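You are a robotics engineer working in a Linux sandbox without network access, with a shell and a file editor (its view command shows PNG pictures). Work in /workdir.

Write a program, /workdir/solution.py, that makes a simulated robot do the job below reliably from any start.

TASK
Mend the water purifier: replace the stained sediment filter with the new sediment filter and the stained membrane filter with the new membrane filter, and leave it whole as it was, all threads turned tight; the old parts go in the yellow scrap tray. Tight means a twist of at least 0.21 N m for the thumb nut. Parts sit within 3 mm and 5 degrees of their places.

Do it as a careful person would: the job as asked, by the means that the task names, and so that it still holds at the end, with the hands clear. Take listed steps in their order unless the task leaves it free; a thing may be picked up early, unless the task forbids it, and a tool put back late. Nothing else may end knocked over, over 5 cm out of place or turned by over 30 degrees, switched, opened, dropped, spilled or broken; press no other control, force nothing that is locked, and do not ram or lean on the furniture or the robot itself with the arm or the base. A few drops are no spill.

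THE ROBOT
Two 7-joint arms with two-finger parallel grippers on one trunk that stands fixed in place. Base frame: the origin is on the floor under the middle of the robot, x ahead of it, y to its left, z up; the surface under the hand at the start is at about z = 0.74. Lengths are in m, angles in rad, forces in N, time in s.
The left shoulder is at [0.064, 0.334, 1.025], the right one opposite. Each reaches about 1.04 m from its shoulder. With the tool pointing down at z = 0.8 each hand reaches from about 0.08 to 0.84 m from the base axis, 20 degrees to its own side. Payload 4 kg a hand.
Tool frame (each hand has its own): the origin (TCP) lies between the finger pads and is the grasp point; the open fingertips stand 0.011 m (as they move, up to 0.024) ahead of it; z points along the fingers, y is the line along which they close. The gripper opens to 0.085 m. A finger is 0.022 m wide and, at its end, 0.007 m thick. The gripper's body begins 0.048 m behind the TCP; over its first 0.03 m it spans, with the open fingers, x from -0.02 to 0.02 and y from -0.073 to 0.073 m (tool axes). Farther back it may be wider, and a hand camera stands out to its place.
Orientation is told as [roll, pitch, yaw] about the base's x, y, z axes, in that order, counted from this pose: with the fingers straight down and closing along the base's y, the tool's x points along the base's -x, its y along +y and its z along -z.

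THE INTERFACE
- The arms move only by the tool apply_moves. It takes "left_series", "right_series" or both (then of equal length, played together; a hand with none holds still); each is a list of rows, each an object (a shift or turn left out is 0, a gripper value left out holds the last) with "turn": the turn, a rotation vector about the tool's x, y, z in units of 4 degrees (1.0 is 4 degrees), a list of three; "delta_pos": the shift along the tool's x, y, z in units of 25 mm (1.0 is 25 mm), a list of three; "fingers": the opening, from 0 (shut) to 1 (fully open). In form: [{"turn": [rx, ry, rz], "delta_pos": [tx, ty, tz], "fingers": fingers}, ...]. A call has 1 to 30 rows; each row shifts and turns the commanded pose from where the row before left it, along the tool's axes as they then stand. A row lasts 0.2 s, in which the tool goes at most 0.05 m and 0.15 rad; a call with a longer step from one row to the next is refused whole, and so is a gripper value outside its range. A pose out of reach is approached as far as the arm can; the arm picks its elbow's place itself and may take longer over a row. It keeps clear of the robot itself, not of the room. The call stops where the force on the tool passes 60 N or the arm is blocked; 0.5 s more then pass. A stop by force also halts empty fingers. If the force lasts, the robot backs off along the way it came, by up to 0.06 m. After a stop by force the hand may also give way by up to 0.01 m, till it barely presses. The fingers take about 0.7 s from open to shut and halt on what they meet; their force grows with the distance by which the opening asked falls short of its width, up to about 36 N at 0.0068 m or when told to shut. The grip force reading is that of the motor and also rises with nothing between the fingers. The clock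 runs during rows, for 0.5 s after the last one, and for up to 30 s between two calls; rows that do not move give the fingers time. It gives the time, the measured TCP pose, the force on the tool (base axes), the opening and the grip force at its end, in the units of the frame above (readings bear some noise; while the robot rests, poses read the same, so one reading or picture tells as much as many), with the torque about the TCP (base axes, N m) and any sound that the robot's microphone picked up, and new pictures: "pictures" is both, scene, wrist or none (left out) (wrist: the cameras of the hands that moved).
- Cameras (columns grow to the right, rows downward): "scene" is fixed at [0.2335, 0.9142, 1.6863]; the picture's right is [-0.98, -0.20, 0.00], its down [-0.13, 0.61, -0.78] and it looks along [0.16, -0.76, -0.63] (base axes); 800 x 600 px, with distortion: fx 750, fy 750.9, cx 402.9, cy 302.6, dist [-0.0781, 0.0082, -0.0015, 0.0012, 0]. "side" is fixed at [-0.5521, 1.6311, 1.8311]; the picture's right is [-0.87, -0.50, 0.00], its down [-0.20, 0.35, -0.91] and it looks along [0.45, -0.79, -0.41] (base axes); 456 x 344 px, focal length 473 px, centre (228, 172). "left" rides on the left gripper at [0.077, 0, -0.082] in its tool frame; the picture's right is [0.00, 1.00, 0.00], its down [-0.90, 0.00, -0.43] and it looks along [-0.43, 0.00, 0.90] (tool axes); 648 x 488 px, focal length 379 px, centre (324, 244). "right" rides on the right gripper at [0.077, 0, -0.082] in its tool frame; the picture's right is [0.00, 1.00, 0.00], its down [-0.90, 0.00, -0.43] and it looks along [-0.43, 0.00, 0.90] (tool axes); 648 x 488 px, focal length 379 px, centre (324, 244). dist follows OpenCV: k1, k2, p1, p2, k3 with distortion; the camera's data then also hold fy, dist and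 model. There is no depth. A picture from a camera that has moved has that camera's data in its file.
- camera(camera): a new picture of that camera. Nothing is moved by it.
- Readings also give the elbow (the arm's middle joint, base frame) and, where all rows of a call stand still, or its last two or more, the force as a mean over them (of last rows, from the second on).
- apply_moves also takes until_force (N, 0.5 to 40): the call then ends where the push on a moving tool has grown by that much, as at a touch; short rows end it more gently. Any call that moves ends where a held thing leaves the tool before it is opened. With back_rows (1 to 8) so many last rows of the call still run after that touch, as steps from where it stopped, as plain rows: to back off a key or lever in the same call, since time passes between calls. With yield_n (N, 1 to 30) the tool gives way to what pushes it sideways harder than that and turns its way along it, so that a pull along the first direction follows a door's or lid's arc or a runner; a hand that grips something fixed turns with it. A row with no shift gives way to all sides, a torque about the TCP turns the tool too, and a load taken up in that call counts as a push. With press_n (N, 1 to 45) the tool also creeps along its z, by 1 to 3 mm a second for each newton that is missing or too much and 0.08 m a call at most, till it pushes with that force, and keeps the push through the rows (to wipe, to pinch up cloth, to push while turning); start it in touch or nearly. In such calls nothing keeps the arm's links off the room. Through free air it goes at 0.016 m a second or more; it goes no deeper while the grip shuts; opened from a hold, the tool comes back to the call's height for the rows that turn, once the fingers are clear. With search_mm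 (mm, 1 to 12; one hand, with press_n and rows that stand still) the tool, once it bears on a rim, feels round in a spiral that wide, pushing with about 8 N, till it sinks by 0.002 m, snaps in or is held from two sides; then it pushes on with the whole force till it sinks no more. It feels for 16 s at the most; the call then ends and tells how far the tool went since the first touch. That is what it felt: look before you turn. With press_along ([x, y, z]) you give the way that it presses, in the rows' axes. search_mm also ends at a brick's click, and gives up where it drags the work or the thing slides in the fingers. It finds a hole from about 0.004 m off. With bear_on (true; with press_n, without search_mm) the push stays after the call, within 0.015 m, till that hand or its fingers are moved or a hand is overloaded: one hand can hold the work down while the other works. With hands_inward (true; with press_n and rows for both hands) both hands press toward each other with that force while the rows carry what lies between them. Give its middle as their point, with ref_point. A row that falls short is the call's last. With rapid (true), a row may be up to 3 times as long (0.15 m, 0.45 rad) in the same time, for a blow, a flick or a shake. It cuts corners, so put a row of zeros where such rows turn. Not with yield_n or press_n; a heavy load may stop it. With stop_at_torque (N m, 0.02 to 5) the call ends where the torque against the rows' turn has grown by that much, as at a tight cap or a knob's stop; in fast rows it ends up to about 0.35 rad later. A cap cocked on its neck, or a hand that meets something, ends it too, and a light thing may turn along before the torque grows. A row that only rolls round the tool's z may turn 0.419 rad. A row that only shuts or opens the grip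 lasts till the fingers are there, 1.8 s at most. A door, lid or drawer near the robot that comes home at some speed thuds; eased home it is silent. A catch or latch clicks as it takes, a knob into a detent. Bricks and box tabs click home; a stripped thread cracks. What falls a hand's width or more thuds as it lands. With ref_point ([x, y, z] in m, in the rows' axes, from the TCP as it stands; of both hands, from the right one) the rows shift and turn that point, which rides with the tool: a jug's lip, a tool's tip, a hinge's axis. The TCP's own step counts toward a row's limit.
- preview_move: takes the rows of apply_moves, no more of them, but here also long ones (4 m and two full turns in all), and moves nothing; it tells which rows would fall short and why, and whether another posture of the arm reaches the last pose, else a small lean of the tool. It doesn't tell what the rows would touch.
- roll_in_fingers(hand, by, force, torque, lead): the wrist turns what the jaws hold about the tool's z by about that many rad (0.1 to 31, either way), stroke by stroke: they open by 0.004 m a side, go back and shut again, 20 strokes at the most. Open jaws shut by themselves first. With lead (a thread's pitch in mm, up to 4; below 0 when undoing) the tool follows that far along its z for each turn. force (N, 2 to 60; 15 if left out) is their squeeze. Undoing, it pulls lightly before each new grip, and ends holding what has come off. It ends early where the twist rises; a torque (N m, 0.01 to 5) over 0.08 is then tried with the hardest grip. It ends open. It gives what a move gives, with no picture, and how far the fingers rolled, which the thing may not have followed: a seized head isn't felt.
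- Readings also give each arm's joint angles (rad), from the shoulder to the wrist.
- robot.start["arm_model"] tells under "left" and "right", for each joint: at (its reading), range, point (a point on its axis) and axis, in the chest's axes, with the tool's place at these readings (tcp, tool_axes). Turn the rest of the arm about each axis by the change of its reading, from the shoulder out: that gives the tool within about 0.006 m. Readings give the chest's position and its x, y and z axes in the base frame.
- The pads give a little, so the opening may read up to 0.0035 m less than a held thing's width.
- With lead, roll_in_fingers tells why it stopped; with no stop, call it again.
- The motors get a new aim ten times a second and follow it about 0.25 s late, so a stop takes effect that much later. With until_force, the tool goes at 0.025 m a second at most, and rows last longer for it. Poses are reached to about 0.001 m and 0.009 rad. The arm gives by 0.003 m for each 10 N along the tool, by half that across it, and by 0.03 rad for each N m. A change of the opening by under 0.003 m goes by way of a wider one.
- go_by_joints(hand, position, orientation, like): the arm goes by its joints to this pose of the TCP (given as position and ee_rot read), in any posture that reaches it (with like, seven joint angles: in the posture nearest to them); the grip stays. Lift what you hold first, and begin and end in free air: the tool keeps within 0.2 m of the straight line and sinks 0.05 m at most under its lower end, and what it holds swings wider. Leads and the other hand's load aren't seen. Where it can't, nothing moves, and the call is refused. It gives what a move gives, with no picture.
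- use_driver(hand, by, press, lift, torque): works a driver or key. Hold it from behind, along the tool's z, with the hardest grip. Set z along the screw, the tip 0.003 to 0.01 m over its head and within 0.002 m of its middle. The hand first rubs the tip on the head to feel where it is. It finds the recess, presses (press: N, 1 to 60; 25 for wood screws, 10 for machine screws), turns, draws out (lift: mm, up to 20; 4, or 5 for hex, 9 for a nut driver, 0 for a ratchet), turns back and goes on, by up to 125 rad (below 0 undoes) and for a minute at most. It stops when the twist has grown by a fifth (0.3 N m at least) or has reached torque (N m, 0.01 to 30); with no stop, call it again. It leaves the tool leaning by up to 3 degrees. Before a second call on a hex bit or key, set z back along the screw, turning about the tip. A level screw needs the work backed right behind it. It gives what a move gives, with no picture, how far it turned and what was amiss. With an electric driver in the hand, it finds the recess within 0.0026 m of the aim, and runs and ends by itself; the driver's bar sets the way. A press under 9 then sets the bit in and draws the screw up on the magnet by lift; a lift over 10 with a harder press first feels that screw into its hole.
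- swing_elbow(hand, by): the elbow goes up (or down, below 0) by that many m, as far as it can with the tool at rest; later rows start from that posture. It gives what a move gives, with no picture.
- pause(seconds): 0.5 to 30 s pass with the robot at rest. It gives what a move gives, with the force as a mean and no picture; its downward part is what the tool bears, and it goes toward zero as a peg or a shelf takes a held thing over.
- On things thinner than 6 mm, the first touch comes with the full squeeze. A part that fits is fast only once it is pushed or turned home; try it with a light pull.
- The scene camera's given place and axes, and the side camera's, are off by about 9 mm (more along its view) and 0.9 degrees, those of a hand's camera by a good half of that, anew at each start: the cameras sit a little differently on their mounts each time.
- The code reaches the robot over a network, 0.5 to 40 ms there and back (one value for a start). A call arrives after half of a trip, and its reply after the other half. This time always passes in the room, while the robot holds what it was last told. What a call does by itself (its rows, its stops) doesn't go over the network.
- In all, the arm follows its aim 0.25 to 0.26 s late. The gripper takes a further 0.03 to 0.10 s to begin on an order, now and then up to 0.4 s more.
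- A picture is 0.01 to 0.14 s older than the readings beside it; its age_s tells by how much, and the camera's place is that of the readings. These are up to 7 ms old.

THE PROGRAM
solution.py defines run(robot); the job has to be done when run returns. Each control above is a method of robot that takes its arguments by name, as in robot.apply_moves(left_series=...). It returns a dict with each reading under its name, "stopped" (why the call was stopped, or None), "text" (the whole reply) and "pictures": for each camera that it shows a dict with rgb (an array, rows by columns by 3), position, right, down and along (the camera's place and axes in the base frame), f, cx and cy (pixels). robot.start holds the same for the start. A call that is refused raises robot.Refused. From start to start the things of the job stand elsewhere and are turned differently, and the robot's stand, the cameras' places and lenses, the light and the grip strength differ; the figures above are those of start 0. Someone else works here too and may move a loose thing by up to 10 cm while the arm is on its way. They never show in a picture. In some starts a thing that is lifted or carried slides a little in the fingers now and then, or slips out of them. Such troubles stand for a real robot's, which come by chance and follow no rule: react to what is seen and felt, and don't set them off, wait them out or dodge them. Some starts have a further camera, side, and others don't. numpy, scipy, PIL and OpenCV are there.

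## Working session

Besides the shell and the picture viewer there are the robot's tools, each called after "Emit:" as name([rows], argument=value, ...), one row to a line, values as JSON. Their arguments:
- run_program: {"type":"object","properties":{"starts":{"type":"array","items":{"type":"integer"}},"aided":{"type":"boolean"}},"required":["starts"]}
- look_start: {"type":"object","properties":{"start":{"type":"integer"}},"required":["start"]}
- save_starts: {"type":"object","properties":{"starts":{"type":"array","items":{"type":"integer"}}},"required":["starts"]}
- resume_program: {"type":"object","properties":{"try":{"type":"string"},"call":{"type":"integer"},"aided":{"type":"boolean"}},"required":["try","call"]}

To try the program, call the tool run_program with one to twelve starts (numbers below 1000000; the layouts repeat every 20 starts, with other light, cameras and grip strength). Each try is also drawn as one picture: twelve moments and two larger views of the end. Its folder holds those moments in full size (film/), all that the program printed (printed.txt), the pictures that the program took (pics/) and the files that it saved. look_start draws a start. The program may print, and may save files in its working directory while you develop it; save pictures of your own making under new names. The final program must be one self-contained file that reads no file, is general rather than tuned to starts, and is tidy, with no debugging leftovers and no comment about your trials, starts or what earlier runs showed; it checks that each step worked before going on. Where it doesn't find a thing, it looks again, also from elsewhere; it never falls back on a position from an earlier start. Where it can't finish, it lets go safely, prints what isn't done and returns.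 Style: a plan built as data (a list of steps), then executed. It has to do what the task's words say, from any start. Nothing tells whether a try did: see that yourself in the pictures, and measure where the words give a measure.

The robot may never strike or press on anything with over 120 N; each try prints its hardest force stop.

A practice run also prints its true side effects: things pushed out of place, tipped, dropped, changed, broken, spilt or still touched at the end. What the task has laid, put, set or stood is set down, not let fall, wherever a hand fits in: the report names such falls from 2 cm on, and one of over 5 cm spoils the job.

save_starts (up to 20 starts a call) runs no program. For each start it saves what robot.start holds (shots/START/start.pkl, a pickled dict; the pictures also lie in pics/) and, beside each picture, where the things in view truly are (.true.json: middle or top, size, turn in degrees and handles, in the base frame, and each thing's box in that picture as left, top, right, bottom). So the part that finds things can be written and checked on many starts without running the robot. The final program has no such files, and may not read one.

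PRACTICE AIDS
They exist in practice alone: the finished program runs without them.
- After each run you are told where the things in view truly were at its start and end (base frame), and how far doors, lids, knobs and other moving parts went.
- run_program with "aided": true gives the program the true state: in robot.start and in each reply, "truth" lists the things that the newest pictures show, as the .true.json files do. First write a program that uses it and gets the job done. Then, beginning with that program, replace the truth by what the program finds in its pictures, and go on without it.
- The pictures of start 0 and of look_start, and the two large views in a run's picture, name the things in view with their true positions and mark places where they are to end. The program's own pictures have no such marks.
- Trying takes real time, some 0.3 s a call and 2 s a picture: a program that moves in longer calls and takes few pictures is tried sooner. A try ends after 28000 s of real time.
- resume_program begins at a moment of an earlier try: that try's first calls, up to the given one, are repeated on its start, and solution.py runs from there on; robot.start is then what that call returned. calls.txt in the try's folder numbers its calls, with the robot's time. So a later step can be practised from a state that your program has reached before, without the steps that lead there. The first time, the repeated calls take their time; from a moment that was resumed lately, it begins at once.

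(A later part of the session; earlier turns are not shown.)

```bash
cd /workdir; cat src/a_head.py src/b_models.py src/c_vision.py
```

```text
"""Mend the water purifier: replace its sediment filter and its membrane filter.

The hand cameras find each thing by fitting a model of plain solids to the edges in
their pictures. The job itself is the list PLAN near the end of this file.
"""
from dataclasses import dataclass, field, replace

import cv2
import numpy as np
from scipy import ndimage
from scipy.optimize import least_squares
from scipy.spatial.transform import Rotation

TABLE = 0.74                               # height of the work surface
DOWN = np.diag([-1.0, 1.0, -1.0])          # tool axes at roll = pitch = yaw = 0


class Trouble(Exception):
    """Something that keeps a step from being done."""


# ---------------------------------------------------------------- frames

def frame(position=(0, 0, 0), turn=(0, 0, 0)):
    """A 4 x 4 frame from a position and a rotation vector."""
    out = np.eye(4)
    out[:3, :3] = Rotation.from_rotvec(turn).as_matrix()
    out[:3, 3] = position
    return out


def level(x, y, z, yaw=0.0):
    return frame((x, y, z), (0, 0, yaw))


def tool_down(x, y, z, yaw=0.0, lean=0.0):
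    """The pose of a tool that points down; a lean brings its camera's side up."""
    out = level(x, y, z, yaw) @ frame(turn=(0, lean, 0))
    out[:3, :3] = out[:3, :3] @ DOWN
    return out


def plumb(tool):
    return tool_down(*tool[:3, 3], heading(tool))


def shifted(pose, by):
    return frame(by) @ pose


def at_height(pose, z):
    return shifted(pose, (0, 0, z - pose[2, 3]))


def transform(pose, points):
    return points @ pose[:3, :3].T + pose[:3, 3]


def turned(points, yaw):
    return points @ level(0, 0, 0, yaw)[:2, :2].T


def turn_between(a, b):
    """The rotation vector, in the base frame, that turns frame a into frame b."""
    return Rotation.from_matrix(b[:3, :3] @ a[:3, :3].T).as_rotvec()


def heading(pose):
    """The yaw of a thing or a tool, read from its y axis."""
    return np.arctan2(-pose[0, 1], pose[1, 1])


def wrap(angle, period=2 * np.pi):
    return (angle + period / 2) % period - period / 2


def apart(a, b):
    """The level distance between two frames."""
    return np.hypot(*(a[:2, 3] - b[:2, 3]))


def ring(radius, count=8, x=0.0):
    angles = np.arange(count) * 2 * np.pi / count
    return np.c_[x + radius * np.cos(angles), radius * np.sin(angles)]


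def lattice(xs, ys):
    return np.array([(x, y) for x in xs for y in ys], float)


# ---------------------------------------------------------------- models

PAINT = {'table': (0.62, 0.62, 0.62), 'white': (0.95, 0.95, 0.95), 'steel': (0.7, 0.7, 0.7),
         'slate': (0.27, 0.28, 0.3), 'black': (0.15, 0.15, 0.16), 'brown': (0.5, 0.32, 0.18),
         'orange': (0.85, 0.45, 0.15), 'green': (0.2, 0.58, 0.33), 'blue': (0.15, 0.42, 0.75),
         'purple': (0.45, 0.25, 0.58), 'yellow': (0.8, 0.71, 0.4), 'ochre': (0.46, 0.34, 0.1),
         'gloss': (1.2, 1.2, 1.2), 'unknown': (np.nan,) * 3}
HUES = {'orange': (24, 12), 'yellow': (48, 10), 'green': (145, 25), 'blue': (213, 16), 'purple': (275, 22)}


@dataclass
class Solid:
    """An upright cylinder (size: radius) or box (size: half lengths), with holes (x, radius)."""
    paint: str
    bottom: float
    top: float
    size: object
    at: tuple = (0.0, 0.0)
    holes: tuple = ()

    def hit(self, eye, rays):
        """How far each ray from the eye goes till it meets the solid, and how well lit it is there."""
        start = eye - (*self.at, 0)

        def slab(axis, low, high):
            return np.sort((np.array([[low], [high]]) - start[axis]) / rays[:, axis], axis=0)

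        def tube(x, radius):
            offset = start[:2] - (x, 0)
            a, b = (rays[:, :2] ** 2).sum(1), rays[:, :2] @ offset
            root = np.sqrt(b * b - a * (offset @ offset - radius ** 2))
            return np.array([-b - root, -b + root]) / a

        with np.errstate(all='ignore'):
            spans = [slab(2, self.bottom, self.top)]
            if np.isscalar(self.size):
                spans.append(tube(0, self.size))
            else:
                spans += [slab(axis, -half, half) for axis, half in enumerate(self.size)]
            near, far = np.max([s[0] for s in spans], 0), np.min([s[1] for s in spans], 0)
            light = np.ones(len(rays))
            for hole in self.holes:
                enter, leave = tube(*hole)
                within = (enter < near) & (near < leave)
                near[within], light[within] = leave[within], 0.6
            return np.where((near < far) & (near > 0), near, np.inf), light

    def corners(self):
        """Points that span the solid."""
        outline = ring(self.size, 12) if np.isscalar(self.size) else lattice((-1, 1), (-1, 1)) * self.size
        return np.array([(*xy, z) for xy in outline + self.at for z in (self.bottom, self.top)])

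    def outline(self, eye, step):
        """Points, with their directions, on the lines that may show as edges from the eye."""
        rims, posts = [], []
        circles = list(self.holes)
        if np.isscalar(self.size):
            circles.append((0, self.size))
            away = eye[:2] - self.at
            if np.hypot(*away) > self.size:
                angles = np.arctan2(away[1], away[0]) + np.array([-1, 1]) * np.arccos(self.size / np.hypot(*away))
                posts = self.size * np.c_[np.cos(angles), np.sin(angles)]
        else:
            corners = np.array([(-1, -1), (1, -1), (1, 1), (-1, 1)]) * self.size
            for a, b in zip(corners, np.roll(corners, 1, 0)):
                length = np.hypot(*(b - a))
                along = np.arange(0.005, length - 0.0049, step)[:, None]
                rims.append((a + along * (b - a) / length, np.tile((b - a) / length, (len(along), 1))))
        for x, radius in circles:
            unit = ring(1, int(max(8, 2 * np.pi * radius / step)))
            rims.append((radius * unit + (x, 0), unit[:, ::-1] * (-1, 1)))
        lines = [np.c_[xy, np.full(len(xy), z), way, np.zeros(len(xy))]
                 for xy, way in rims for z in (self.bottom, self.top)]
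        lines += [[(*xy, z, 0, 0, 1)] for xy in posts for z in np.arange(self.bottom + step, self.top, 2 * step)]
        lines = np.concatenate(lines)
        return lines[:, :3] + (*self.at, 0), lines[:, 3:]


@dataclass(eq=False)
class Hold:
    """A way to hold a thing."""
    tool: np.ndarray            # the tool's pose in the thing's frame
    width: float                # the opening that reads while it is held
    opening: float              # the opening with which the hand comes and goes
    turns: tuple = (0.0, np.pi)     # turns of the tool about the vertical that serve as well


@dataclass(eq=False)
class Kind:
    """A kind of thing as it stands or lies, in a level frame on the surface under it."""
    solids: list
    marks: list                 # (look, height, points) for the coarse search; '-' negates a look
    period: float               # the turn after which it looks the same; 0 if it is round
    hold: Hold = None
    slant: Hold = None          # of a fallen thing: the hold in which a quarter turn brings it nearer to upright
    body: np.ndarray = field(default_factory=frame)     # the frame of the solids
    faint: bool = False         # whether it may look darker than the table as well as lighter

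    @property
    def top(self):
        return max(solid.top for solid in self.solids)

    def corners(self):
        return transform(self.body, np.concatenate([solid.corners() for solid in self.solids]))


YAWS = np.radians(np.arange(0, 360, 15))
QUARTER = np.pi / 2


def filter_kinds(colour, body):
    """A filter standing, and lying."""
    solids = [Solid(body, 0, 0.1243, 0.0252), Solid(colour if body == 'white' else body, 0.04, 0.1128, 0.0256),
              Solid(colour, 0.12, 0.137, 0.0118), Solid(body, 0.13, 0.152, 0.005)]
    shell, label = ('white', colour) if body == 'white' else ('orange', 'orange')
    standing = Kind(solids, [(colour, 0.137, ring(0.0085)), (shell, 0.124, ring(0.02)), (label, 0.08, ring(0.008))],
                    0, Hold(tool_down(0, 0, 0.115), 0.049, 0.08, YAWS))
    lying = Kind(solids, [(colour, 0.026, lattice((0.06, 0.064), (-0.005, 0.005))),
                          (label, 0.026, lattice((-0.02, 0, 0.02, 0.035), (-0.017, 0, 0.017))),
                          (shell, 0.026, lattice((-0.06, -0.045), (-0.017, 0, 0.017))),
                          ('-' + label, 0.026, lattice((-0.02, 0.03), (-0.04, 0.04)))],
                 2 * np.pi, Hold(tool_down(0, 0, 0.029), 0.049, 0.08),
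                 Hold(tool_down(0.027, 0, 0.03, lean=0.75), 0.049, 0.08, (0.0,)),
                 frame((-0.07, 0, 0.0256), (0, QUARTER, 0)))
    return standing, lying


def walls(paint, top, x, y, thickness):
    half = thickness / 2
    return [wall for side in (-1, 1) for wall in (Solid(paint, 0, top, (half, y), (side * (x - half), 0)),
                                                  Solid(paint, 0, top, (x, half), (0, side * (y - half))))]


SLOTS = {'orange': -0.114, 'green': -0.038, 'blue': 0.038, 'purple': 0.114}
STUD = 0.16
BASE = Kind([Solid('white', 0, 0.031, (0.1793, 0.0544))]
            + [Solid(colour, 0.03, 0.048, 0.031, (x, 0), ((0, 0.026),)) for colour, x in SLOTS.items()]
            + [Solid('steel', 0.03, 0.178, 0.004, (x, 0)) for x in (-STUD, STUD)]
            + [Solid('blue', 0.03, 0.042, 0.0076, (x, 0.038)) for x in (-STUD, STUD)],
            [(colour, 0.045, ring(0.028, x=x)) for colour, x in SLOTS.items()], 2 * np.pi)
TRAY = Kind([Solid('ochre', 0, 0.004, (0.072, 0.097)), *walls('ochre', 0.0445, 0.073, 0.098, 0.001),
             *walls('yellow', 0.045, 0.075, 0.1, 0.003)],
            [('yellow', 0.045, lattice((-0.065, 0, 0.065), (-0.09, -0.03, 0.03, 0.09))),
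             ('-yellow', 0.045, lattice((-0.09, 0.09), (-0.08, 0, 0.08))),
             ('-yellow', 0.045, lattice((-0.055, 0, 0.055), (-0.115, 0.115)))], np.pi)
HOLES = tuple((x, 0.0122) for x in SLOTS.values()) + ((-STUD, 0.0048), (STUD, 0.0048))
PLATE = Kind([Solid('slate', 0, 0.01, (0.1752, 0.024), holes=HOLES), Solid('slate', 0.01, 0.034, (0.017, 0.006)),
              Solid('unknown', 0, 0.0001, (0.17, 0.013))],
             [('dark', 0.01, lattice(np.linspace(-0.165, 0.165, 12), (-0.017, 0.017))),
              ('-dark', 0.01, lattice(np.linspace(-0.15, 0.15, 6), (-0.034, 0.034))),
              ('-dark', 0.01, lattice((-0.187, 0.187), (-0.012, 0.012)))],
             np.pi, Hold(tool_down(0, 0, 0.038), 0.012, 0.036))


def nut_marks(z):
    return [('dark', z, ring(0.008)), ('-dark', z, ring(0.025, 12))]


NUT = Kind([Solid('black', 0, 0.006, 0.009), Solid('black', 0.006, 0.0175, 0.0147)], nut_marks(0.0175),
           0, Hold(tool_down(0, 0, 0.028), 0.028, 0.044, YAWS))
NUT_SLANT = Hold(tool_down(0.014, 0, 0.025, lean=0.96), 0.028, 0.044, (0.0,))
NUT_ON_EDGE = Kind(NUT.solids, nut_marks(0.0145), 2 * np.pi, Hold(tool_down(0, 0, 0.027), 0.028, 0.044), NUT_SLANT,
                   frame((-0.012, 0, 0.0145), (0, QUARTER, 0)))
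NUT_UPSIDE_DOWN = replace(NUT, marks=nut_marks(0.0115), hold=replace(NUT.hold, tool=tool_down(0, 0, 0.0255)),
                          slant=NUT_SLANT, body=frame((0, 0, 0.0175), (0, np.pi, 0)))


def pipe_marks(z):
    return [('pale', z, lattice(np.linspace(-0.04, 0.04, 9), (0,))),
            ('-pale', z, lattice(np.linspace(-0.02, 0.02, 4), (-0.014, 0.014))),
            ('-pale', z, lattice((-0.056, 0.056), (0,)))]


PIPE = Kind([Solid('white', 0.02, 0.0265, (0.038, 0.007)), Solid('white', 0.0155, 0.0285, (0.038, 0.004))]
            + [Solid(*part, (x, 0)) for x in (-0.038, 0.038)
               for part in (('blue', 0, 0.0022, 0.0098), ('white', 0.001, 0.029, 0.0095),
                            ('gloss', 0.0289, 0.0291, 0.0085))],
            pipe_marks(0.029), np.pi, Hold(tool_down(0, 0, 0.03), 0.0136, 0.04), faint=True)
PIPE_ON_SIDE = Kind(PIPE.solids, pipe_marks(0.013), 2 * np.pi, Hold(tool_down(0, 0, 0.026), 0.0136, 0.04),
                    Hold(tool_down(0.038, -0.0135, 0.0285, -QUARTER, lean=-0.52), 0.018, 0.036, (0.0,)),
                    frame((0, -0.022, 0.0096), (-QUARTER, 0, 0)), faint=True)
PIPE_UPSIDE_DOWN = replace(PIPE_ON_SIDE, marks=pipe_marks(0.012), period=np.pi,
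                           slant=Hold(tool_down(0.038, 0.0125, 0.039, QUARTER, lean=0.96), 0.018, 0.036, (0.0,)),
                           body=frame((0, 0, 0.03), (np.pi, 0, 0)))
NUTS = NUT, NUT_ON_EDGE, NUT_UPSIDE_DOWN
PIPES = PIPE, PIPE_ON_SIDE, PIPE_UPSIDE_DOWN


class Thing:
    """A thing and where it is: loose (holder None), in another thing, or in a hand.

    Its kinds are the ways in which it may rest: upright, and then each a quarter turn farther from that.
    """

    def __init__(self, name, kinds, holder=None, local=None):
        self.name, self.kinds, self.kind, self.holder = name, kinds, kinds[0], holder
        self.local, self.lost = (frame(), True) if local is None else (local, False)

    @property
    def pose(self):
        return self.local if self.holder is None else self.holder.pose @ self.local

    @property
    def body(self):
        return self.pose @ self.kind.body

    @property
    def middle(self):
        return transform(self.body, np.array([0, 0, self.kind.top / 2]))

    @property
    def hang(self):
        """How far below the TCP it reaches when it is carried."""
        return self.kinds[0].hold.tool[2, 3]

    def put(self, pose, holder=None):
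        self.holder = holder
        self.local = pose if holder is None else np.linalg.inv(holder.pose) @ pose

    def lose(self):
        self.put(self.pose)
        self.lost = True

    def turn_up(self):
        """Count it as of the kind that is a quarter turn nearer to upright."""
        before, self.kind = self.kind, self.kinds[self.kinds.index(self.kind) - 1]
        self.local = self.local @ before.body @ np.linalg.inv(self.kind.body)


def finger_solids(opening):
    """The fingers in the tool frame, a little too large."""
    inner = opening / 2
    return [solid for side in (-1, 1) for solid in (
        Solid('unknown', -0.03, 0.026, (0.012, 0.009), (0, side * (inner + 0.008))),
        Solid('unknown', -0.06, -0.008, (0.021, 0.04), (0, side * (inner + 0.04))))]


# ---------------------------------------------------------------- vision

class View:
    """A hand camera's picture, with its colour cast and brightness evened out."""

    def __init__(self, picture, arm):
        rgb = cv2.GaussianBlur(picture['rgb'].astype(np.float32), (0, 0), 0.8)
        sample = rgb[:320:4, ::4].reshape(-1, 3)
        bright = sample.mean(1)
        grey = (np.ptp(sample, axis=1) < 0.25 * bright) & (bright > 0.5 * np.percentile(bright, 90)) & (bright < 245)
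        self.image = rgb * (0.62 / np.median(sample[grey] if grey.any() else sample + 1, axis=0))
        self.told = frame(picture['position'])
        self.told[:3, :3] = np.c_[picture['right'], picture['down'], picture['along']]
        self.focal, self.centre = picture['f'], np.array([picture['cx'], picture['cy']]) - 0.5
        self.arm, self.open_field = arm, None
        self.hand = [(arm.pose, finger_solids(arm.opening))]
        if arm.held:
            self.hand.append((arm.held.body, arm.held.kind.solids))

    @property
    def pose(self):
        return self.told @ self.arm.mount

    def project(self, points, pose=None):
        local = transform(np.linalg.inv(self.pose if pose is None else pose), points)
        return self.focal * local[..., :2] / np.maximum(local[..., 2:], 1e-3) + self.centre

    def inside(self, pixels, border=3):
        return ((pixels >= border) & (pixels <= np.array(self.image.shape[1::-1]) - 1 - border)).all(-1)

    def colours(self, pixels):
        return cv2.remap(self.image, pixels.astype(np.float32), None, cv2.INTER_LINEAR, borderMode=cv2.BORDER_REPLICATE)

    def cast(self, pixels, things):
        """For each pixel: whether it shows the table past the things and the hand, and what paint it shows."""
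        rays = np.c_[(pixels - self.centre) / self.focal, np.ones(len(pixels))]
        depth, paint = np.full(len(rays), np.inf), np.tile(PAINT['table'], (len(rays), 1))
        for body, solids in [(thing.body, thing.kind.solids) for thing in things] + self.hand:
            camera = np.linalg.inv(body) @ self.pose
            ways = rays @ camera[:3, :3].T
            for solid in solids:
                reach, light = solid.hit(camera[:3, 3], ways)
                nearer = reach < depth
                depth[nearer], paint[nearer] = reach[nearer], np.outer(light[nearer], PAINT[solid.paint])
        return np.isinf(depth), paint

    def shows(self, thing, scene):
        """Whether a thing ought to be in plain sight."""
        pixels = self.project(transform(thing.body, np.array([(0, 0, 0), (0, 0, thing.kind.top)])))
        return (self.inside(pixels, 40).all() and np.linalg.norm((self.pose - thing.pose)[:3, 3]) < 0.45
                and len(self.expected_edges([thing], scene)[0]) > 30)

    def expected_edges(self, group, scene):
        """The visible edges of a group of things: points, normals in the picture, and steps in colour."""
        points, ways = [], []
        for thing in group:
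            body = thing.body
            eye = transform(np.linalg.inv(body), self.pose[:3, 3])
            for solid in thing.kind.solids:
                step = 5 * np.linalg.norm(eye - (*solid.at, solid.top)) / self.focal
                point, way = solid.outline(eye, step)
                points.append(transform(body, point))
                ways.append(way @ body[:3, :3].T)
        points, ways = np.concatenate(points), np.concatenate(ways)
        pixels = self.project(points)
        normals = (self.project(points + 1e-5 * ways) - pixels)[:, ::-1] * (1, -1)
        normals /= np.linalg.norm(normals, axis=1, keepdims=True) + 1e-12
        things = group + [thing for thing in scene if thing not in group]
        keep = np.flatnonzero(self.inside(pixels))
        for gap in (0.03, 2.0):
            sides = np.concatenate([pixels[keep] + sign * gap * normals[keep] for sign in (1, -1)])
            ahead, behind = np.split(self.cast(sides, things)[1], 2)
            steps = ahead - behind
            shows = np.nan_to_num(np.linalg.norm(steps, axis=1)) > 0.15
            keep, steps = keep[shows], steps[shows]
        return points[keep], normals[keep], steps

    def found_edges(self, points, normals, steps, reach, faint):
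        """Where, along its normal, each expected edge shows in the picture, and how clearly (1 is plain)."""
        pixels = self.project(points)
        offsets = np.arange(-reach - 1.5, reach + 1.6, 0.5)
        lines = pixels[:, None] + offsets[:, None] * normals[:, None]
        across = normals[:, None, ::-1] * (1, -1)
        profile = sum(self.colours(lines + side * across) for side in (-1.5, 0, 1.5)) / 3
        signal = (profile * steps[:, None]).sum(2) / (steps ** 2).sum(1, keepdims=True)
        slope = (signal[:, 3:] - signal[:, :-3]) / 1.5
        if faint:
            slope = np.maximum(slope, -0.5 * slope)
        offsets = offsets[:-3] + 0.75
        peak = np.zeros(slope.shape, bool)
        peak[:, 1:-1] = (slope[:, 1:-1] >= slope[:, 2:]) & (slope[:, 1:-1] > slope[:, :-2])
        merit = np.where(peak, np.clip(slope, 0, 0.3) * (1 - 0.5 * (offsets / (reach + 1)) ** 2), 0)
        rows, best = np.arange(len(points)), merit.argmax(1).clip(1, len(offsets) - 2)
        before, top, after = (slope[rows, best + k] for k in (-1, 0, 1))
        shift = offsets[best] + 0.25 * np.clip((before - after) / np.minimum(before - 2 * top + after, -1e-6), -2, 2)
        clear = np.where(peak[rows, best], np.clip((top - 0.02) / 0.08, 0, 3), 0)
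        return pixels + shift[:, None] * normals, clear

    def plan(self, xs, ys, z):
        """The picture laid onto the plane at height z, and where it covers that plane."""
        points = np.stack(np.broadcast_arrays(xs[:, None], ys[None], z), -1)
        pixels = self.project(points)
        if self.open_field is None:
            coarse = lattice(*(np.arange(0, size, 4) for size in self.image.shape[:2]))[:, ::-1]
            self.open_field = self.cast(coarse, [])[0].reshape(-1, (self.image.shape[1] + 3) // 4)
        seen = self.inside(pixels)
        columns, rows = (pixels[seen] / 4).astype(int).T
        seen[seen] = self.open_field[rows, columns]
        return self.colours(pixels), seen


ON_TABLE = (0.02, 0.02, 1e-6, 1e-6, 1e-6, 0.3)
PROPPED = (0.02, 0.02, 0.01, 0.1, 0.1, 0.3)
FIXED = (1e-6,) * 6
MOUNT_PLAY = (0.005,) * 3 + (0.01,) * 3


def fit(thing, views, scene, play=ON_TABLE, calibrate=False, reaches=(14, 7, 3, 2)):
    """Move a thing, with all that it holds, onto its edges in the views.

    play is how freely it may shift and turn along its own axes. With calibrate, the
    camera's place on the hand is fitted too. Gives the share of the expected edges that
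    were found, along whichever of its x and y axes they tell less about.
    """
    group = [thing] + [other for other in scene if other.holder is thing]
    arm = views[0].arm
    scale = np.r_[play, MOUNT_PLAY if calibrate else []]
    scale[5] *= thing.kind.period > 0
    support = 0.0
    for reach in reaches:
        matches = []
        for view in views:
            points, normals, steps = view.expected_edges(group, scene)
            if len(points):
                pixels, clear = view.found_edges(points, normals, steps, reach, thing.kind.faint)
                strength = np.minimum(np.linalg.norm(steps, axis=1), 0.8)
                matches.append((view, transform(np.linalg.inv(thing.pose), points), normals, pixels, clear, strength))
        if sum(len(match[1]) for match in matches) < 20:
            return 0.0
        clear, strength = (np.concatenate([match[k] for match in matches]) for k in (4, 5))

        def misses(x):
            step = x * scale
            pose = thing.pose @ frame(step[:3], step[3:6])
            mount = frame(step[6:9], step[9:]) if calibrate else np.eye(4)
            return np.concatenate([(view.project(transform(pose, points), view.pose @ mount) - pixels) * normals
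                                   for view, points, normals, pixels, _, _ in matches]).sum(1)

        x = np.zeros(len(scale))
        miss = misses(x)
        slopes = np.array([(misses(0.01 * unit) - miss) / 0.01 for unit in np.eye(len(x))]).T
        for width in np.geomspace(reach, max(0.7, reach / 6), 8):
            weight = clear * strength / (1 + ((miss + slopes @ x) / width) ** 2) ** 2
            x = -np.linalg.solve(slopes.T @ (weight[:, None] * slopes) + np.eye(len(x)), slopes.T @ (weight * miss))
        found = np.minimum(clear, 1) * (np.abs(misses(x)) < 1.5)
        telling = strength[:, None] * (slopes[:, :2] / np.abs(slopes[:, :2]).max(0)) ** 2
        support = (found @ telling / np.maximum(telling.sum(0), 3)).min()
        step = x * scale
        thing.local = thing.local @ frame(step[:3], step[3:6])
        if calibrate:
            arm.mount = arm.mount @ frame(step[6:9], step[9:])
    return support
```

```bash
cd /workdir; cat src/d_find.py src/e_arm.py
```

```text
CELL = 0.003
XS, YS = np.arange(0.1, 0.9, CELL), np.arange(-0.7, 0.5, CELL)      # the grid laid over the table


def ramp(value, low, high):
    return np.clip((value - low) / (high - low), 0, 1)


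def likeness(colours, look):
    """How much each cell of a plan picture has a look: a hue, 'dark', 'white' or 'pale' (lighter than around)."""
    hue, saturation, value = cv2.split(cv2.cvtColor(colours, cv2.COLOR_RGB2HSV))
    if look == 'dark':
        return ramp(value, 0.44, 0.3)
    if look == 'white':
        return ramp(value, 0.35, 0.55) * ramp(saturation, 0.3, 0.15)
    if look == 'pale':
        return ramp(value - cv2.GaussianBlur(value, (0, 0), 0.01 / CELL), 0, 0.07) * ramp(saturation, 0.3, 0.15)
    middle, spread = HUES[look]
    near = np.exp(-0.5 * (wrap(hue - middle, 360) / spread) ** 2)
    return near * ramp(saturation, 0.22, 0.42) * ramp(value, 0.08, 0.16)


def candidates(kind, parts, views, floor, allowed, count=4):
    """The poses on the allowed cells of a level floor at which a kind's marks, and its parts', agree with the views."""
    marks = [(look, round(floor + local[2, 3] + z, 3), turned(points, heading(local)) + local[:2, 3])
             for each, local in [(kind, frame())] + [(part.kind, part.local) for part in parts]
             for look, z, points in each.marks]
    plans = {z: [view.plan(XS, YS, z) for view in views] for z in {mark[1] for mark in marks}}
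    size = max(np.hypot(*mark[2].T).max() for mark in marks)
    pad, maps = int(size / CELL) + 2, {}
    for look, z in {mark[:2] for mark in marks}:
        total, seen_by = 0.003, 0.01
        for colours, seen in plans[z]:
            like = likeness(colours, look.lstrip('-'))
            total, seen_by = total + seen * (1 - like if look[0] == '-' else like), seen_by + seen
        maps[look, z] = np.pad((total / seen_by).astype(np.float32), pad)
    stride = 2 if size > 0.1 else 1
    xs, ys = XS[::stride], YS[::stride]
    best, best_yaw = np.full((len(xs), len(ys)), -np.inf), np.zeros((len(xs), len(ys)))
    for yaw in np.arange(0, kind.period + 1e-6, 0.003 * (1 + stride) / size):
        score = 0
        for look, z, points in marks:
            cells = np.round(turned(points, yaw) / CELL).astype(int) + pad
            total = sum(maps[look, z][i:i + len(XS):stride, j:j + len(YS):stride] for i, j in cells)
            score = score + np.log(0.15 + total / len(cells))
        better = score > best
        best[better], best_yaw[better] = score[better], yaw
    best[~allowed[::stride, ::stride]] = -np.inf
    poses = []
    while len(poses) < count and best.max() > -np.inf:
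        i, j = np.unravel_index(best.argmax(), best.shape)
        poses.append(level(xs[i], ys[j], floor, best_yaw[i, j]))
        best[np.hypot(xs[:, None] - xs[i], ys - ys[j]) < 0.02] = -np.inf
    return poses


def height_map(things):
    """How high the things stand over each cell of the grid."""
    heights = np.zeros((len(XS), len(YS)), np.float32)
    for thing in things:
        for solid in thing.kind.solids:
            corners = transform(thing.body, solid.corners())
            cells = np.round((corners[:, 1::-1] - (YS[0], XS[0])) / CELL).astype(np.int32)
            cover = cv2.fillConvexPoly(np.zeros_like(heights), cv2.convexHull(cells), corners[:, 2].max() - TABLE)
            heights = np.maximum(heights, cover)
    return heights


def around(pose, radius):
    """The cells of the grid within some distance of a pose."""
    return np.hypot(XS[:, None] - pose[0, 3], YS - pose[1, 3]) < radius


def disc(radius):
    cells = int(radius / CELL)
    return np.hypot(*np.ogrid[-cells:cells + 1, -cells:cells + 1]) < cells + 0.5


def distance_to(cells):
    """The distance from each cell of the grid to the marked ones; below 0 within them."""
    return (ndimage.distance_transform_edt(~cells) - ndimage.distance_transform_edt(cells)) * CELL


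def lookup(grid, places, points):
    """The least value of a grid under a set of points, laid out at each of the places."""
    cells = np.round((places[:, None] + points - (XS[0], YS[0])) / CELL).astype(int)
    return grid[cells[..., 0].clip(0, len(XS) - 1), cells[..., 1].clip(0, len(YS) - 1)].min(1)


class Table:
    """Where the table is bare, and what stands on and around it besides the things of the job."""

    def __init__(self, views, scene):
        beside = distance_to(height_map(scene) > 0)
        self.bare = np.zeros(beside.shape, bool)
        steps = []
        for view in views:
            colours, seen = view.plan(XS, YS, TABLE)
            _, saturation, value = cv2.split(cv2.cvtColor(colours, cv2.COLOR_RGB2HSV))
            step = np.abs(np.gradient(np.log(cv2.GaussianBlur(value, (0, 0), 0.7) + 0.05)))
            plain = seen & (saturation < 0.3) & (value > 0.25) & (np.hypot(*step) < 0.035) & (beside > 0)
            regions, _ = ndimage.label(ndimage.binary_opening(plain, disc(0.01)))
            touching = np.bincount(regions[beside < 0.025], minlength=regions.max() + 1) > 60
            self.bare |= touching[regions] & (regions > 0)
            steps.append(np.ma.array(step, mask=[~seen] * 2))
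        front, wall = (self.border(steps, beside < 0, axis) for axis in (0, 1))
        self.wall = YS[wall]
        self.top = (XS[:, None] > XS[front + 1]) & (YS > YS[wall + 1])
        self.bare = ndimage.binary_closing(self.bare, disc(0.007)) & self.top
        self.clutter = np.where(ndimage.binary_opening(~self.bare & (beside > 0.015), disc(0.007)), 0.22, 0.0)
        self.clutter[:front + 6], self.clutter[:, :wall + 2] = 0.0, np.inf

    @staticmethod
    def border(steps, taken, axis):
        """The first long straight edge before the things: the table's front (axis 0) or the wall's foot (1)."""
        lines = np.ma.array([np.ma.median(step[axis], axis=1 - axis) for step in steps]).mean(0).filled(1.0)
        first = np.flatnonzero(taken.any(1 - axis))[0]
        return max(np.flatnonzero(lines[:first] > 0.04), default=0)


# ---------------------------------------------------------------- arms

REACH, WRIST = 0.73, 0.31       # from the shoulder to the wrist at the most; from the wrist to the TCP
FINGERTIP = 0.024               # from the TCP to the ends of the shut fingers
STIFFNESS = 5000                # of the arm across the tool, N / m
CLEAR = 0.96                    # a carried thing's foot travels this high
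FREE = 0.926                    # and goes straight up at least this high before it moves sideways
REST = {'left': (0.33, 0.42, 1.18, 0.6), 'right': (0.34, -0.28, 1.2, -0.6)}


class Chain:
    """An arm's kinematics."""

    def __init__(self, start, name):
        model = start['arm_model'][name]
        self.side = 1 if name == 'left' else -1
        self.at, self.range = np.array(model['at']), np.array(model['range'])
        self.points = np.add(model['point'], start['chest position'])
        self.axes = model['axis'] / np.linalg.norm(model['axis'], axis=1, keepdims=True)
        self.tool = frame(np.add(model['tcp'], start['chest position']),
                          Rotation.from_matrix(np.transpose(model['tool_axes'])).as_rotvec())
        self.shoulder = self.points[1]

    def forward(self, joints):
        """The tool's pose, and a point on each joint's axis with its direction."""
        link, points, axes = np.eye(4), [], []
        turns = Rotation.from_rotvec(self.axes * (joints - self.at)[:, None]).as_matrix()
        for point, axis, turn in zip(self.points, self.axes, turns):
            points.append(transform(link, point))
            axes.append(link[:3, :3] @ axis)
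            link = link @ np.r_[np.c_[turn, point - turn @ point], [(0, 0, 0, 1)]]
        return link @ self.tool, np.array(points), np.array(axes)

    def posture(self, goal):
        """Joint angles for a pose, with the elbow high and leaning to the left, away from the wall."""
        upper, fore = np.linalg.norm(self.points[[3, 5]] - self.points[[1, 3]], axis=1)
        wrist = goal[:3, 3] - WRIST * goal[:3, 2] - self.shoulder
        length, ahead = min(np.linalg.norm(wrist), upper + fore - 0.002), wrist / np.linalg.norm(wrist)
        along = (upper ** 2 - fore ** 2 + length ** 2) / (2 * length)
        left = np.cross((0, 0, 1), ahead) / np.hypot(*ahead[:2])
        for lean in np.arange(0.3, 1.0, 0.05):
            out = np.cos(lean) * np.cross(ahead, left) + np.sin(lean) * left
            elbow = along * ahead + np.sqrt(upper ** 2 - along ** 2) * out
            if self.side > 0 or elbow[1] > 0.12:
                break
        upper_yaw, fore_yaw = np.arctan2(*elbow[1::-1]), np.arctan2(*(wrist - elbow)[1::-1])
        guess = np.array([-self.side * upper_yaw, np.arccos(elbow[2] / upper),
                          self.side * (fore_yaw - upper_yaw), 1.3, 0, 1.4, 0])
        tool, _, axes = self.forward(guess)
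        guess[6] = turn_between(tool, goal) @ axes[6]

        def misses(joints):
            tool, points, _ = self.forward(joints)
            beyond = joints - joints.clip(self.range[:, 0] + 0.08, self.range[:, 1] - 0.08)
            return np.r_[100 * (tool - goal)[:3, 3], 30 * turn_between(tool, goal),
                         10 * beyond, points[3] - self.shoulder - elbow]

        return least_squares(misses, guess, max_nfev=40).x


class Arm:
    """An arm with its hand, its camera, and what it holds."""

    def __init__(self, robot, name):
        self.robot, self.name = robot, name
        self.chain = Chain(robot.start, name)
        self.rest = tool_down(*REST[name])
        self.mount, self.calibrated = frame(), False
        self.held = self.hold = None
        self.read(robot.start)
        self.aim = self.pose

    def read(self, reply):
        position, angles, self.joints, self.elbow, self.opening, self.force, self.moment = (
            np.array(reply[f'{self.name}_{key}'])
            for key in ('position', 'ee_rot', 'joint angles', 'elbow', 'gripper_width', 'wrist_force', 'moment'))
        self.force = np.array(reply.get(f'{self.name}_mean force', self.force))
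        self.pose = frame(position, Rotation.from_euler('xyz', angles).as_rotvec()) @ tool_down(0, 0, 0)

    def call(self, control, **arguments):
        """Use one of the robot's controls. Gives why it stopped early, if it did."""
        try:
            reply = getattr(self.robot, control)(**arguments)
        except self.robot.Refused as refusal:
            raise Trouble(f'{control} was refused: {refusal}')
        self.read(reply)
        stopped = reply['stopped'] or ''
        if self.held and ('left the tool' in stopped or self.opening < self.hold.width / 2):
            thing, self.held, self.aim = self.held, None, self.pose
            thing.lose()
            raise Trouble(f'the {thing.name} slipped out of the fingers')
        return stopped

    def look(self):
        self.call('pause', seconds=0.5)
        return View(self.robot.camera(camera=self.name)['pictures'][self.name], self)

    def grip(self, opening):
        self.call('apply_moves', **{f'{self.name}_series': [{'fingers': opening / 0.085}]})

    def play(self, shift, turn, count, **guard):
        """Shift (base axes) and turn (tool axes) the tool in so many rows. Gives whether the guard ended that."""
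        start = self.aim
        rows = [{'turn': (turn / count / np.radians(4)).tolist(),
                 'delta_pos': (shift @ (start @ frame(turn=turn * row / count))[:3, :3] / count / 0.025).tolist()}
                for row in range(count)]
        for first in range(0, count, 30):
            stopped = self.call('apply_moves', **{f'{self.name}_series': rows[first:first + 30]}, **guard)
            if "row's line" in stopped and np.linalg.norm(shift) > 0.002:
                share = shift @ (self.pose - start)[:3, 3] / (shift @ shift)
                self.aim = shifted(start @ frame(turn=share * turn), share * shift)
                return True
            if stopped:
                self.aim = self.pose
                if "row's line" in stopped or 'the torque grew' in stopped:
                    return True
                raise Trouble(stopped)
        self.aim = shifted(start @ frame(turn=turn), shift)
        if np.linalg.norm((self.pose - self.aim)[:3, 3]) > 0.01:
            raise Trouble(f'the {self.name} arm fell short')
        return False

    def move(self, goal, step=0.012, **guard):
        """Go straight to a pose, by a step a row. Gives whether the guard ended that."""
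        shift, turn = (goal - self.aim)[:3, 3], turn_between(self.aim, goal) @ self.aim[:3, :3]
        size = max(np.linalg.norm(shift) / step, np.linalg.norm(turn) / 0.1)
        return size > 0.01 and self.play(shift, turn, int(size) + 1, **guard)

    def feel(self, rise, force, step=0.002):
        """Go slowly up or down till the force has grown by so much. Gives whether it did."""
        return self.move(shifted(self.aim, (0, 0, rise)), step, until_force=force)

    def wiggle(self, radius):
        """Circle once while pressing down lightly, so that a held part finds its hole; then give way sideways."""
        steps = np.diff(np.r_[[(0, 0)], ring(radius, int(4 + 6000 * radius)), [(radius, 0), (0, 0)]], axis=0)
        rows = [{'delta_pos': [*(step / 0.025).tolist(), 0]} for step in steps]
        stopped = self.call('apply_moves', **{f'{self.name}_series': rows}, press_n=2)
        self.aim = self.pose if stopped else at_height(self.aim, self.pose[2, 3])
        self.call('pause', seconds=0.5)
        self.move(shifted(self.aim, (*self.force[:2] / STIFFNESS, 0)))

    def spin(self, angle, rise=0.0, step=0.4, **guard):
        """Turn about the vertical, anticlockwise from above. Gives whether the guard ended that."""
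        return self.play(np.array([0, 0, rise]), np.array([0, 0, -angle]), int(abs(angle) / step) + 1, **guard)

    def spin_room(self, way, wall):
        """How far the tool can spin one way (1 or -1). Anticlockwise, the elbow swings toward the wall."""
        room = 1.5 - way * wrap(heading(self.aim) - self.easy_yaw(self.aim[:2, 3], 3.4))
        return min(room, (self.elbow[1] - wall - 0.13) / 0.125) if way > 0 else room

    def travel(self, goal):
        """Go through free air by the joints, in legs that keep close to the straight line."""
        if np.abs(goal - self.aim).max() < 1e-4:
            return
        like = self.chain.posture(goal)
        midway = self.chain.forward((self.joints + like) / 2)[0]
        middle = (self.pose + goal)[:3, 3] / 2
        astray = midway[:3, 3] - middle
        if apart(self.pose, goal) > 0.08 and (np.linalg.norm(astray) > 0.04 or astray[2] < -0.01):
            self.travel(self.drawn_in(tool_down(*middle, heading(midway))))
            return self.travel(goal)
        angles = Rotation.from_matrix(goal[:3, :3] @ DOWN).as_euler('xyz')
        stopped = self.call('go_by_joints', hand=self.name, position=goal[:3, 3].tolist(),
                            orientation=angles.tolist(), like=like.tolist())
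        self.aim = self.pose if stopped else goal
        if stopped:
            raise Trouble(stopped)

    def ceiling(self, places):
        """How high the tool can go over places that this arm may work at; 0 over the others."""
        away = np.linalg.norm(places - self.chain.shoulder[:2], axis=-1)
        allowed = (0.28 < away) & (away < REACH) & ((self.name == 'right') | (places[..., 1] > -0.12))
        return allowed * (self.chain.shoulder[2] - WRIST + np.sqrt(np.abs(REACH ** 2 - away ** 2)))

    def headroom(self, thing, places):
        """How much higher than it must this arm can lift a thing over these places."""
        return self.ceiling(places) - FREE - thing.hang

    def carrying_height(self):
        return CLEAR + (self.held.hang if self.held else 0.03)

    def drawn_in(self, pose):
        """The pose, moved toward or away from the shoulder as far as is needed to reach it."""
        x, y, z = pose[:3, 3] - self.chain.shoulder
        away = np.hypot(x, y)
        reached = np.clip(away, 0.25, np.sqrt(REACH ** 2 - (z + WRIST) ** 2))
        return shifted(pose, np.array([x, y, 0]) * (reached / away - 1))

    def under_ceiling(self, pose, z):
        return at_height(pose, min(z, self.ceiling(pose[:2, 3]) or z))

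    def come_over(self, pose, z):
        """Travel at height z to over a pose."""
        self.rise(z)
        self.travel(self.drawn_in(at_height(plumb(pose), z)))
        self.move(self.under_ceiling(plumb(pose), z))

    def rise(self, z):
        """Go up to height z, and point straight down there."""
        if self.aim[2, 3] < z - 0.002:
            self.move(self.under_ceiling(self.aim, z), step=0.025)
            self.move(self.drawn_in(at_height(self.aim, z)))
        self.move(plumb(self.aim))

    def easy_yaw(self, places, turn=1.9):
        """The yaw at which the wrist is so far turned from the end of its range."""
        x, y = (places - self.chain.shoulder[:2]).T
        return np.arctan2(y, x) + self.chain.side * turn

    def strain(self, places, yaw):
        """How awkward a yaw of the tool is over these places."""
        turn = self.chain.side * (yaw - self.easy_yaw(places, 0)) % (2 * np.pi)
        return np.abs(turn - 1.9) + 50 * ((turn < 0.35) | (turn > 5.9))

    def lean_strain(self, places, way):
        """How awkward it is over these places for the tool to point so far sideways."""
        outward = places - self.chain.shoulder[:2]
        wrist = places - WRIST * way
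        barred = (self.ceiling(wrist) < 1.0) | (wrist[:, 1] < -0.25)
        return 100 * np.hypot(*way) * barred + 20 * np.abs(outward @ way) / np.linalg.norm(outward, axis=1)
```

```bash
cd /workdir; cat src/f_bench.py
```

```text
# ---------------------------------------------------------------- the bench

SURE = 0.35                     # the share of its edges that must show for a thing to count as found
LEDGES = (0.004, 0.035, 0.165)  # heights over the table at which a fallen thing may come to rest on others


def hand_points(opening):
    """Points that cover the hand and the wrist, in the tool frame."""
    pad = opening / 2
    tiers = [(FINGERTIP, lattice((-0.011, 0, 0.011), (-pad - 0.012, -pad, pad, pad + 0.012))),
             (-0.015, lattice((-0.02, 0.02), np.linspace(-0.073, 0.073, 9))),
             (-0.048, np.r_[ring(0.06, 12), lattice((0.08, 0.11), (-0.03, 0, 0.03))])]
    tiers += [(z, ring(0.05, 6)) for z in (-0.1, -0.16, -0.23, -0.3)]
    return np.array([(*xy, z) for z, points in tiers for xy in points])


def footprint(kind):
    """Points that cover a thing from above."""
    low, high = kind.corners().min(0), kind.corners().max(0)
    return lattice(np.linspace(low[0], high[0], int((high - low)[0] / 0.016) + 2), np.linspace(low[1], high[1], 3))


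def nearest_yaw(kind, pose, yaw):
    """The yaw, nearest to this one, at which a thing of this kind looks as it does at this pose."""
    return yaw + wrap(heading(pose) - yaw, kind.period) if kind.period else yaw


class Bench:
    """The things of the job: where they are, and where there is room."""

    def __init__(self):
        self.base = Thing('purifier', [BASE])
        self.tray = Thing('scrap tray', [TRAY])
        self.table = None
        self.snags = []         # poses at which a hand met something
        parts = [('stained sediment filter', filter_kinds('orange', 'brown'), SLOTS['orange'], 0.03),
                 ('carbon filter', filter_kinds('green', 'white'), SLOTS['green'], 0.03),
                 ('stained membrane filter', filter_kinds('blue', 'brown'), SLOTS['blue'], 0.03),
                 ('polishing filter', filter_kinds('purple', 'white'), SLOTS['purple'], 0.03),
                 ('clamp plate', [PLATE], 0, 0.155),
                 ('first nut', NUTS, -STUD, 0.165), ('second nut', NUTS, STUD, 0.165),
                 ('first pipe', PIPES, -0.076, 0.168), ('second pipe', PIPES, 0.076, 0.168)]
        self.seats = {name: level(x, 0, z) for name, _, x, z in parts}
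        things = [self.base, self.tray] + [Thing(name, kinds, self.base, self.seats[name]) for name, kinds, *_ in parts]
        for use, colour in (('sediment', 'orange'), ('membrane', 'blue')):
            things.append(Thing(f'new {use} filter', filter_kinds(colour, 'white')))
            self.seats[f'new {use} filter'] = self.seats[f'stained {use} filter']
        self.things = {thing.name: thing for thing in things}

    @property
    def scene(self):
        """The things whose place is known, but for those in a hand."""
        return [thing for thing in self.things.values()
                if not (thing.lost or isinstance(thing.holder, Arm) or thing.holder and thing.holder.lost)]

    def besides(self, thing):
        return [other for other in self.scene if thing not in (other, other.holder)]

    def seat(self, thing):
        return self.base.pose @ self.seats[thing.name]

    def gap(self, thing):
        """How far above its seat a part is."""
        return (thing.pose - self.seat(thing))[2, 3]

    def in_tray(self, thing):
        corners = transform(np.linalg.inv(self.tray.pose) @ thing.pose, thing.kind.corners())
        return (np.abs(corners[:, :2]) < (0.08, 0.105)).all() and corners[:, 2].min() < 0.012

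    # ---- finding

    def guesses(self, thing, views, within, fallen):
        """Where a thing may be: its kind and pose, the play to fit it with, and how much the guess is favoured."""
        kinds, last, near = thing.kinds if fallen else [thing.kind], thing.local, around(thing.local, within)
        parts = [other for other in self.things.values() if other.holder is thing]
        floors = [(TABLE, near & self.table.top if self.table else near, ON_TABLE, 0.0)]
        if fallen:
            heights = height_map(self.besides(thing))
            for z in LEDGES:
                ledge = ndimage.binary_dilation((heights > 0) & (np.abs(heights - z) < 0.02), disc(0.02))
                floors.append((TABLE + z, near & ledge, PROPPED, -0.15))
            yield kinds[0], self.seat(thing), PROPPED, -0.1
        else:
            yield kinds[0], last, ON_TABLE, 0.15
        for kind in kinds:
            for floor, allowed, play, favour in floors:
                for pose in candidates(kind, parts, views, floor, allowed) if allowed.any() else ():
                    yield kind, level(*pose[:3, 3], nearest_yaw(kind, pose, heading(last))), play, favour

    def locate(self, thing, views, within=np.inf, least=SURE, fallen=False):
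        """Find a loose thing within some distance of where it was. Gives whether it was found."""
        others = [other.middle for other in self.besides(thing) if other.kind.hold]
        best, outcome = 0.0, (thing.kind, thing.local, thing.lost)
        thing.lost = False
        for thing.kind, thing.local, play, favour in self.guesses(thing, views, within, fallen):
            support = fit(thing, views, self.scene, play)
            if support > max(least, best - favour) and all(np.linalg.norm(at - thing.middle) > 0.015 for at in others):
                best, outcome = support + favour, (thing.kind, thing.local, False)
                if favour > 0 and support > 0.55:
                    break
        thing.kind, thing.local, thing.lost = outcome
        if best and fallen and thing.kind is thing.kinds[0] and apart(thing.pose, self.seat(thing)) < 0.008:
            thing.put(shifted(self.seat(thing), (0, 0, max(self.gap(thing), 0))), self.base)
        return best > 0

    def review(self, view, target=None):
        """Compare a view with what is known, and fix the target's place by it. Gives the things that have moved."""
        moved = []
        for thing in self.scene:
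            before, large = thing.local, thing.kind not in NUTS + PIPES
            if thing is target:
                thing.lost = not self.locate(thing, [view], 0.13)
            elif large and thing.holder is None and view.shows(thing, self.scene):
                if fit(thing, [view], self.scene) < SURE:
                    thing.local = before
                    self.locate(thing, [view], 0.13, least=0.5)
            if thing.lost or apart(thing.local, before) > 0.015:
                moved.append(thing)
            elif thing is not target:
                thing.local = before
        return moved

    # ---- room

    def ease(self, arm, hold, heights, floor, places, yaws):
        """How freely the hand can have a hold on a thing on some floor: a score for each of its yaws and places."""
        tool_yaws = yaws + heading(hold.tool)
        score = -0.002 * np.array([arm.strain(places, tool_yaw) + arm.lean_strain(places, turned(hold.tool[:2, 2], yaw))
                                   for yaw, tool_yaw in zip(yaws, tool_yaws)])
        for snag in self.snags:
            alike = np.cos(tool_yaws - heading(snag))
            score -= np.outer(0.05 + 0.02 * alike ** 2 + 0.01 * alike, np.hypot(*(places - snag[:2, 3]).T) < 0.05)
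        hand = transform(hold.tool, hand_points(hold.opening))
        tier_of = (hand[:, 2] - hand[:, 2].min()) // 0.02

        def gaps(standing):
            least = np.full(score.shape, 0.02)
            for tier in (hand[tier_of == index] for index in set(tier_of)):
                in_way = standing > max(floor + tier[:, 2].min() - TABLE - 0.004, 0.005)
                if in_way.any():
                    room = distance_to(in_way)
                    least = np.minimum(least, [lookup(room, places, turned(tier[:, :2], yaw)) for yaw in yaws])
            return least

        known = gaps(heights)
        return score + known + 2 * (known - 0.004).clip(max=0) + 0.3 * gaps(self.table.clutter)

    def free_spot(self, thing, arms, taken=()):
        """Where on the table the first arm best sets a thing down, within reach of all the arms."""
        heights = height_map(self.besides(thing) + list(taken))
        heights[height_map([self.tray]) > 0] = 0.16
        floor = np.minimum(distance_to(~self.table.bare) + 0.01, distance_to(heights > 0))
        places = lattice(XS[XS < 0.8][::3], YS[::3])
        places = places[lookup(floor, places, np.zeros((1, 2))) > 0.01]
        for arm in arms:
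            places = places[arm.headroom(thing, places) > 0.01]
        if not len(places):
            raise Trouble(f'there is no room to put the {thing.name} down')
        holds = {hold: hold for hold in [thing.kind.slant or thing.kind.hold]}
        if thing.holder in arms:
            holds[thing.holder.hold] = replace(thing.holder.hold, tool=np.linalg.inv(thing.local))
        room = np.array([lookup(floor, places, turned(footprint(thing.kind), yaw)) for yaw in YAWS])
        score = (2 * room.clip(max=0.02) + 0.5 * room.clip(max=0.04) - (room < 0.004)
                 + np.min([self.ease(arms[0], hold, heights, TABLE, places, YAWS) for hold in holds.values()], axis=0)
                 - 0.02 * np.linalg.norm(places - self.seat(thing)[:2, 3], axis=1))
        yaw, place = np.unravel_index(score.argmax(), score.shape)
        if room[yaw, place] < 0.004:
            raise Trouble(f'there is no room to put the {thing.name} down')
        return level(*places[place], TABLE, YAWS[yaw])

    def scrap_spot(self, thing, arm):
        """Where an arm best stands a filter in the tray: in the middle of either half, if that is free."""
        heights = height_map([other for other in self.scene if other is not self.tray])
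        inside = lattice(np.linspace(-0.04, 0.04, 5), np.linspace(-0.064, 0.064, 9))
        places, floor = self.tray.pose[:2, 3] + turned(inside, heading(self.tray.pose)), TABLE + 0.004
        score = (self.ease(arm, thing.kind.hold, heights, floor, places, YAWS)
                 + 2 * lookup(distance_to(heights > 0), places, ring(0.026)).clip(max=0.03)
                 - (arm.headroom(thing, places) < 0)
                 - 0.2 * np.hypot(inside[:, 0], np.abs(inside[:, 1]) - 0.048))
        yaw, place = np.unravel_index(score.argmax(), score.shape)
        return level(*places[place], floor, YAWS[yaw])
```

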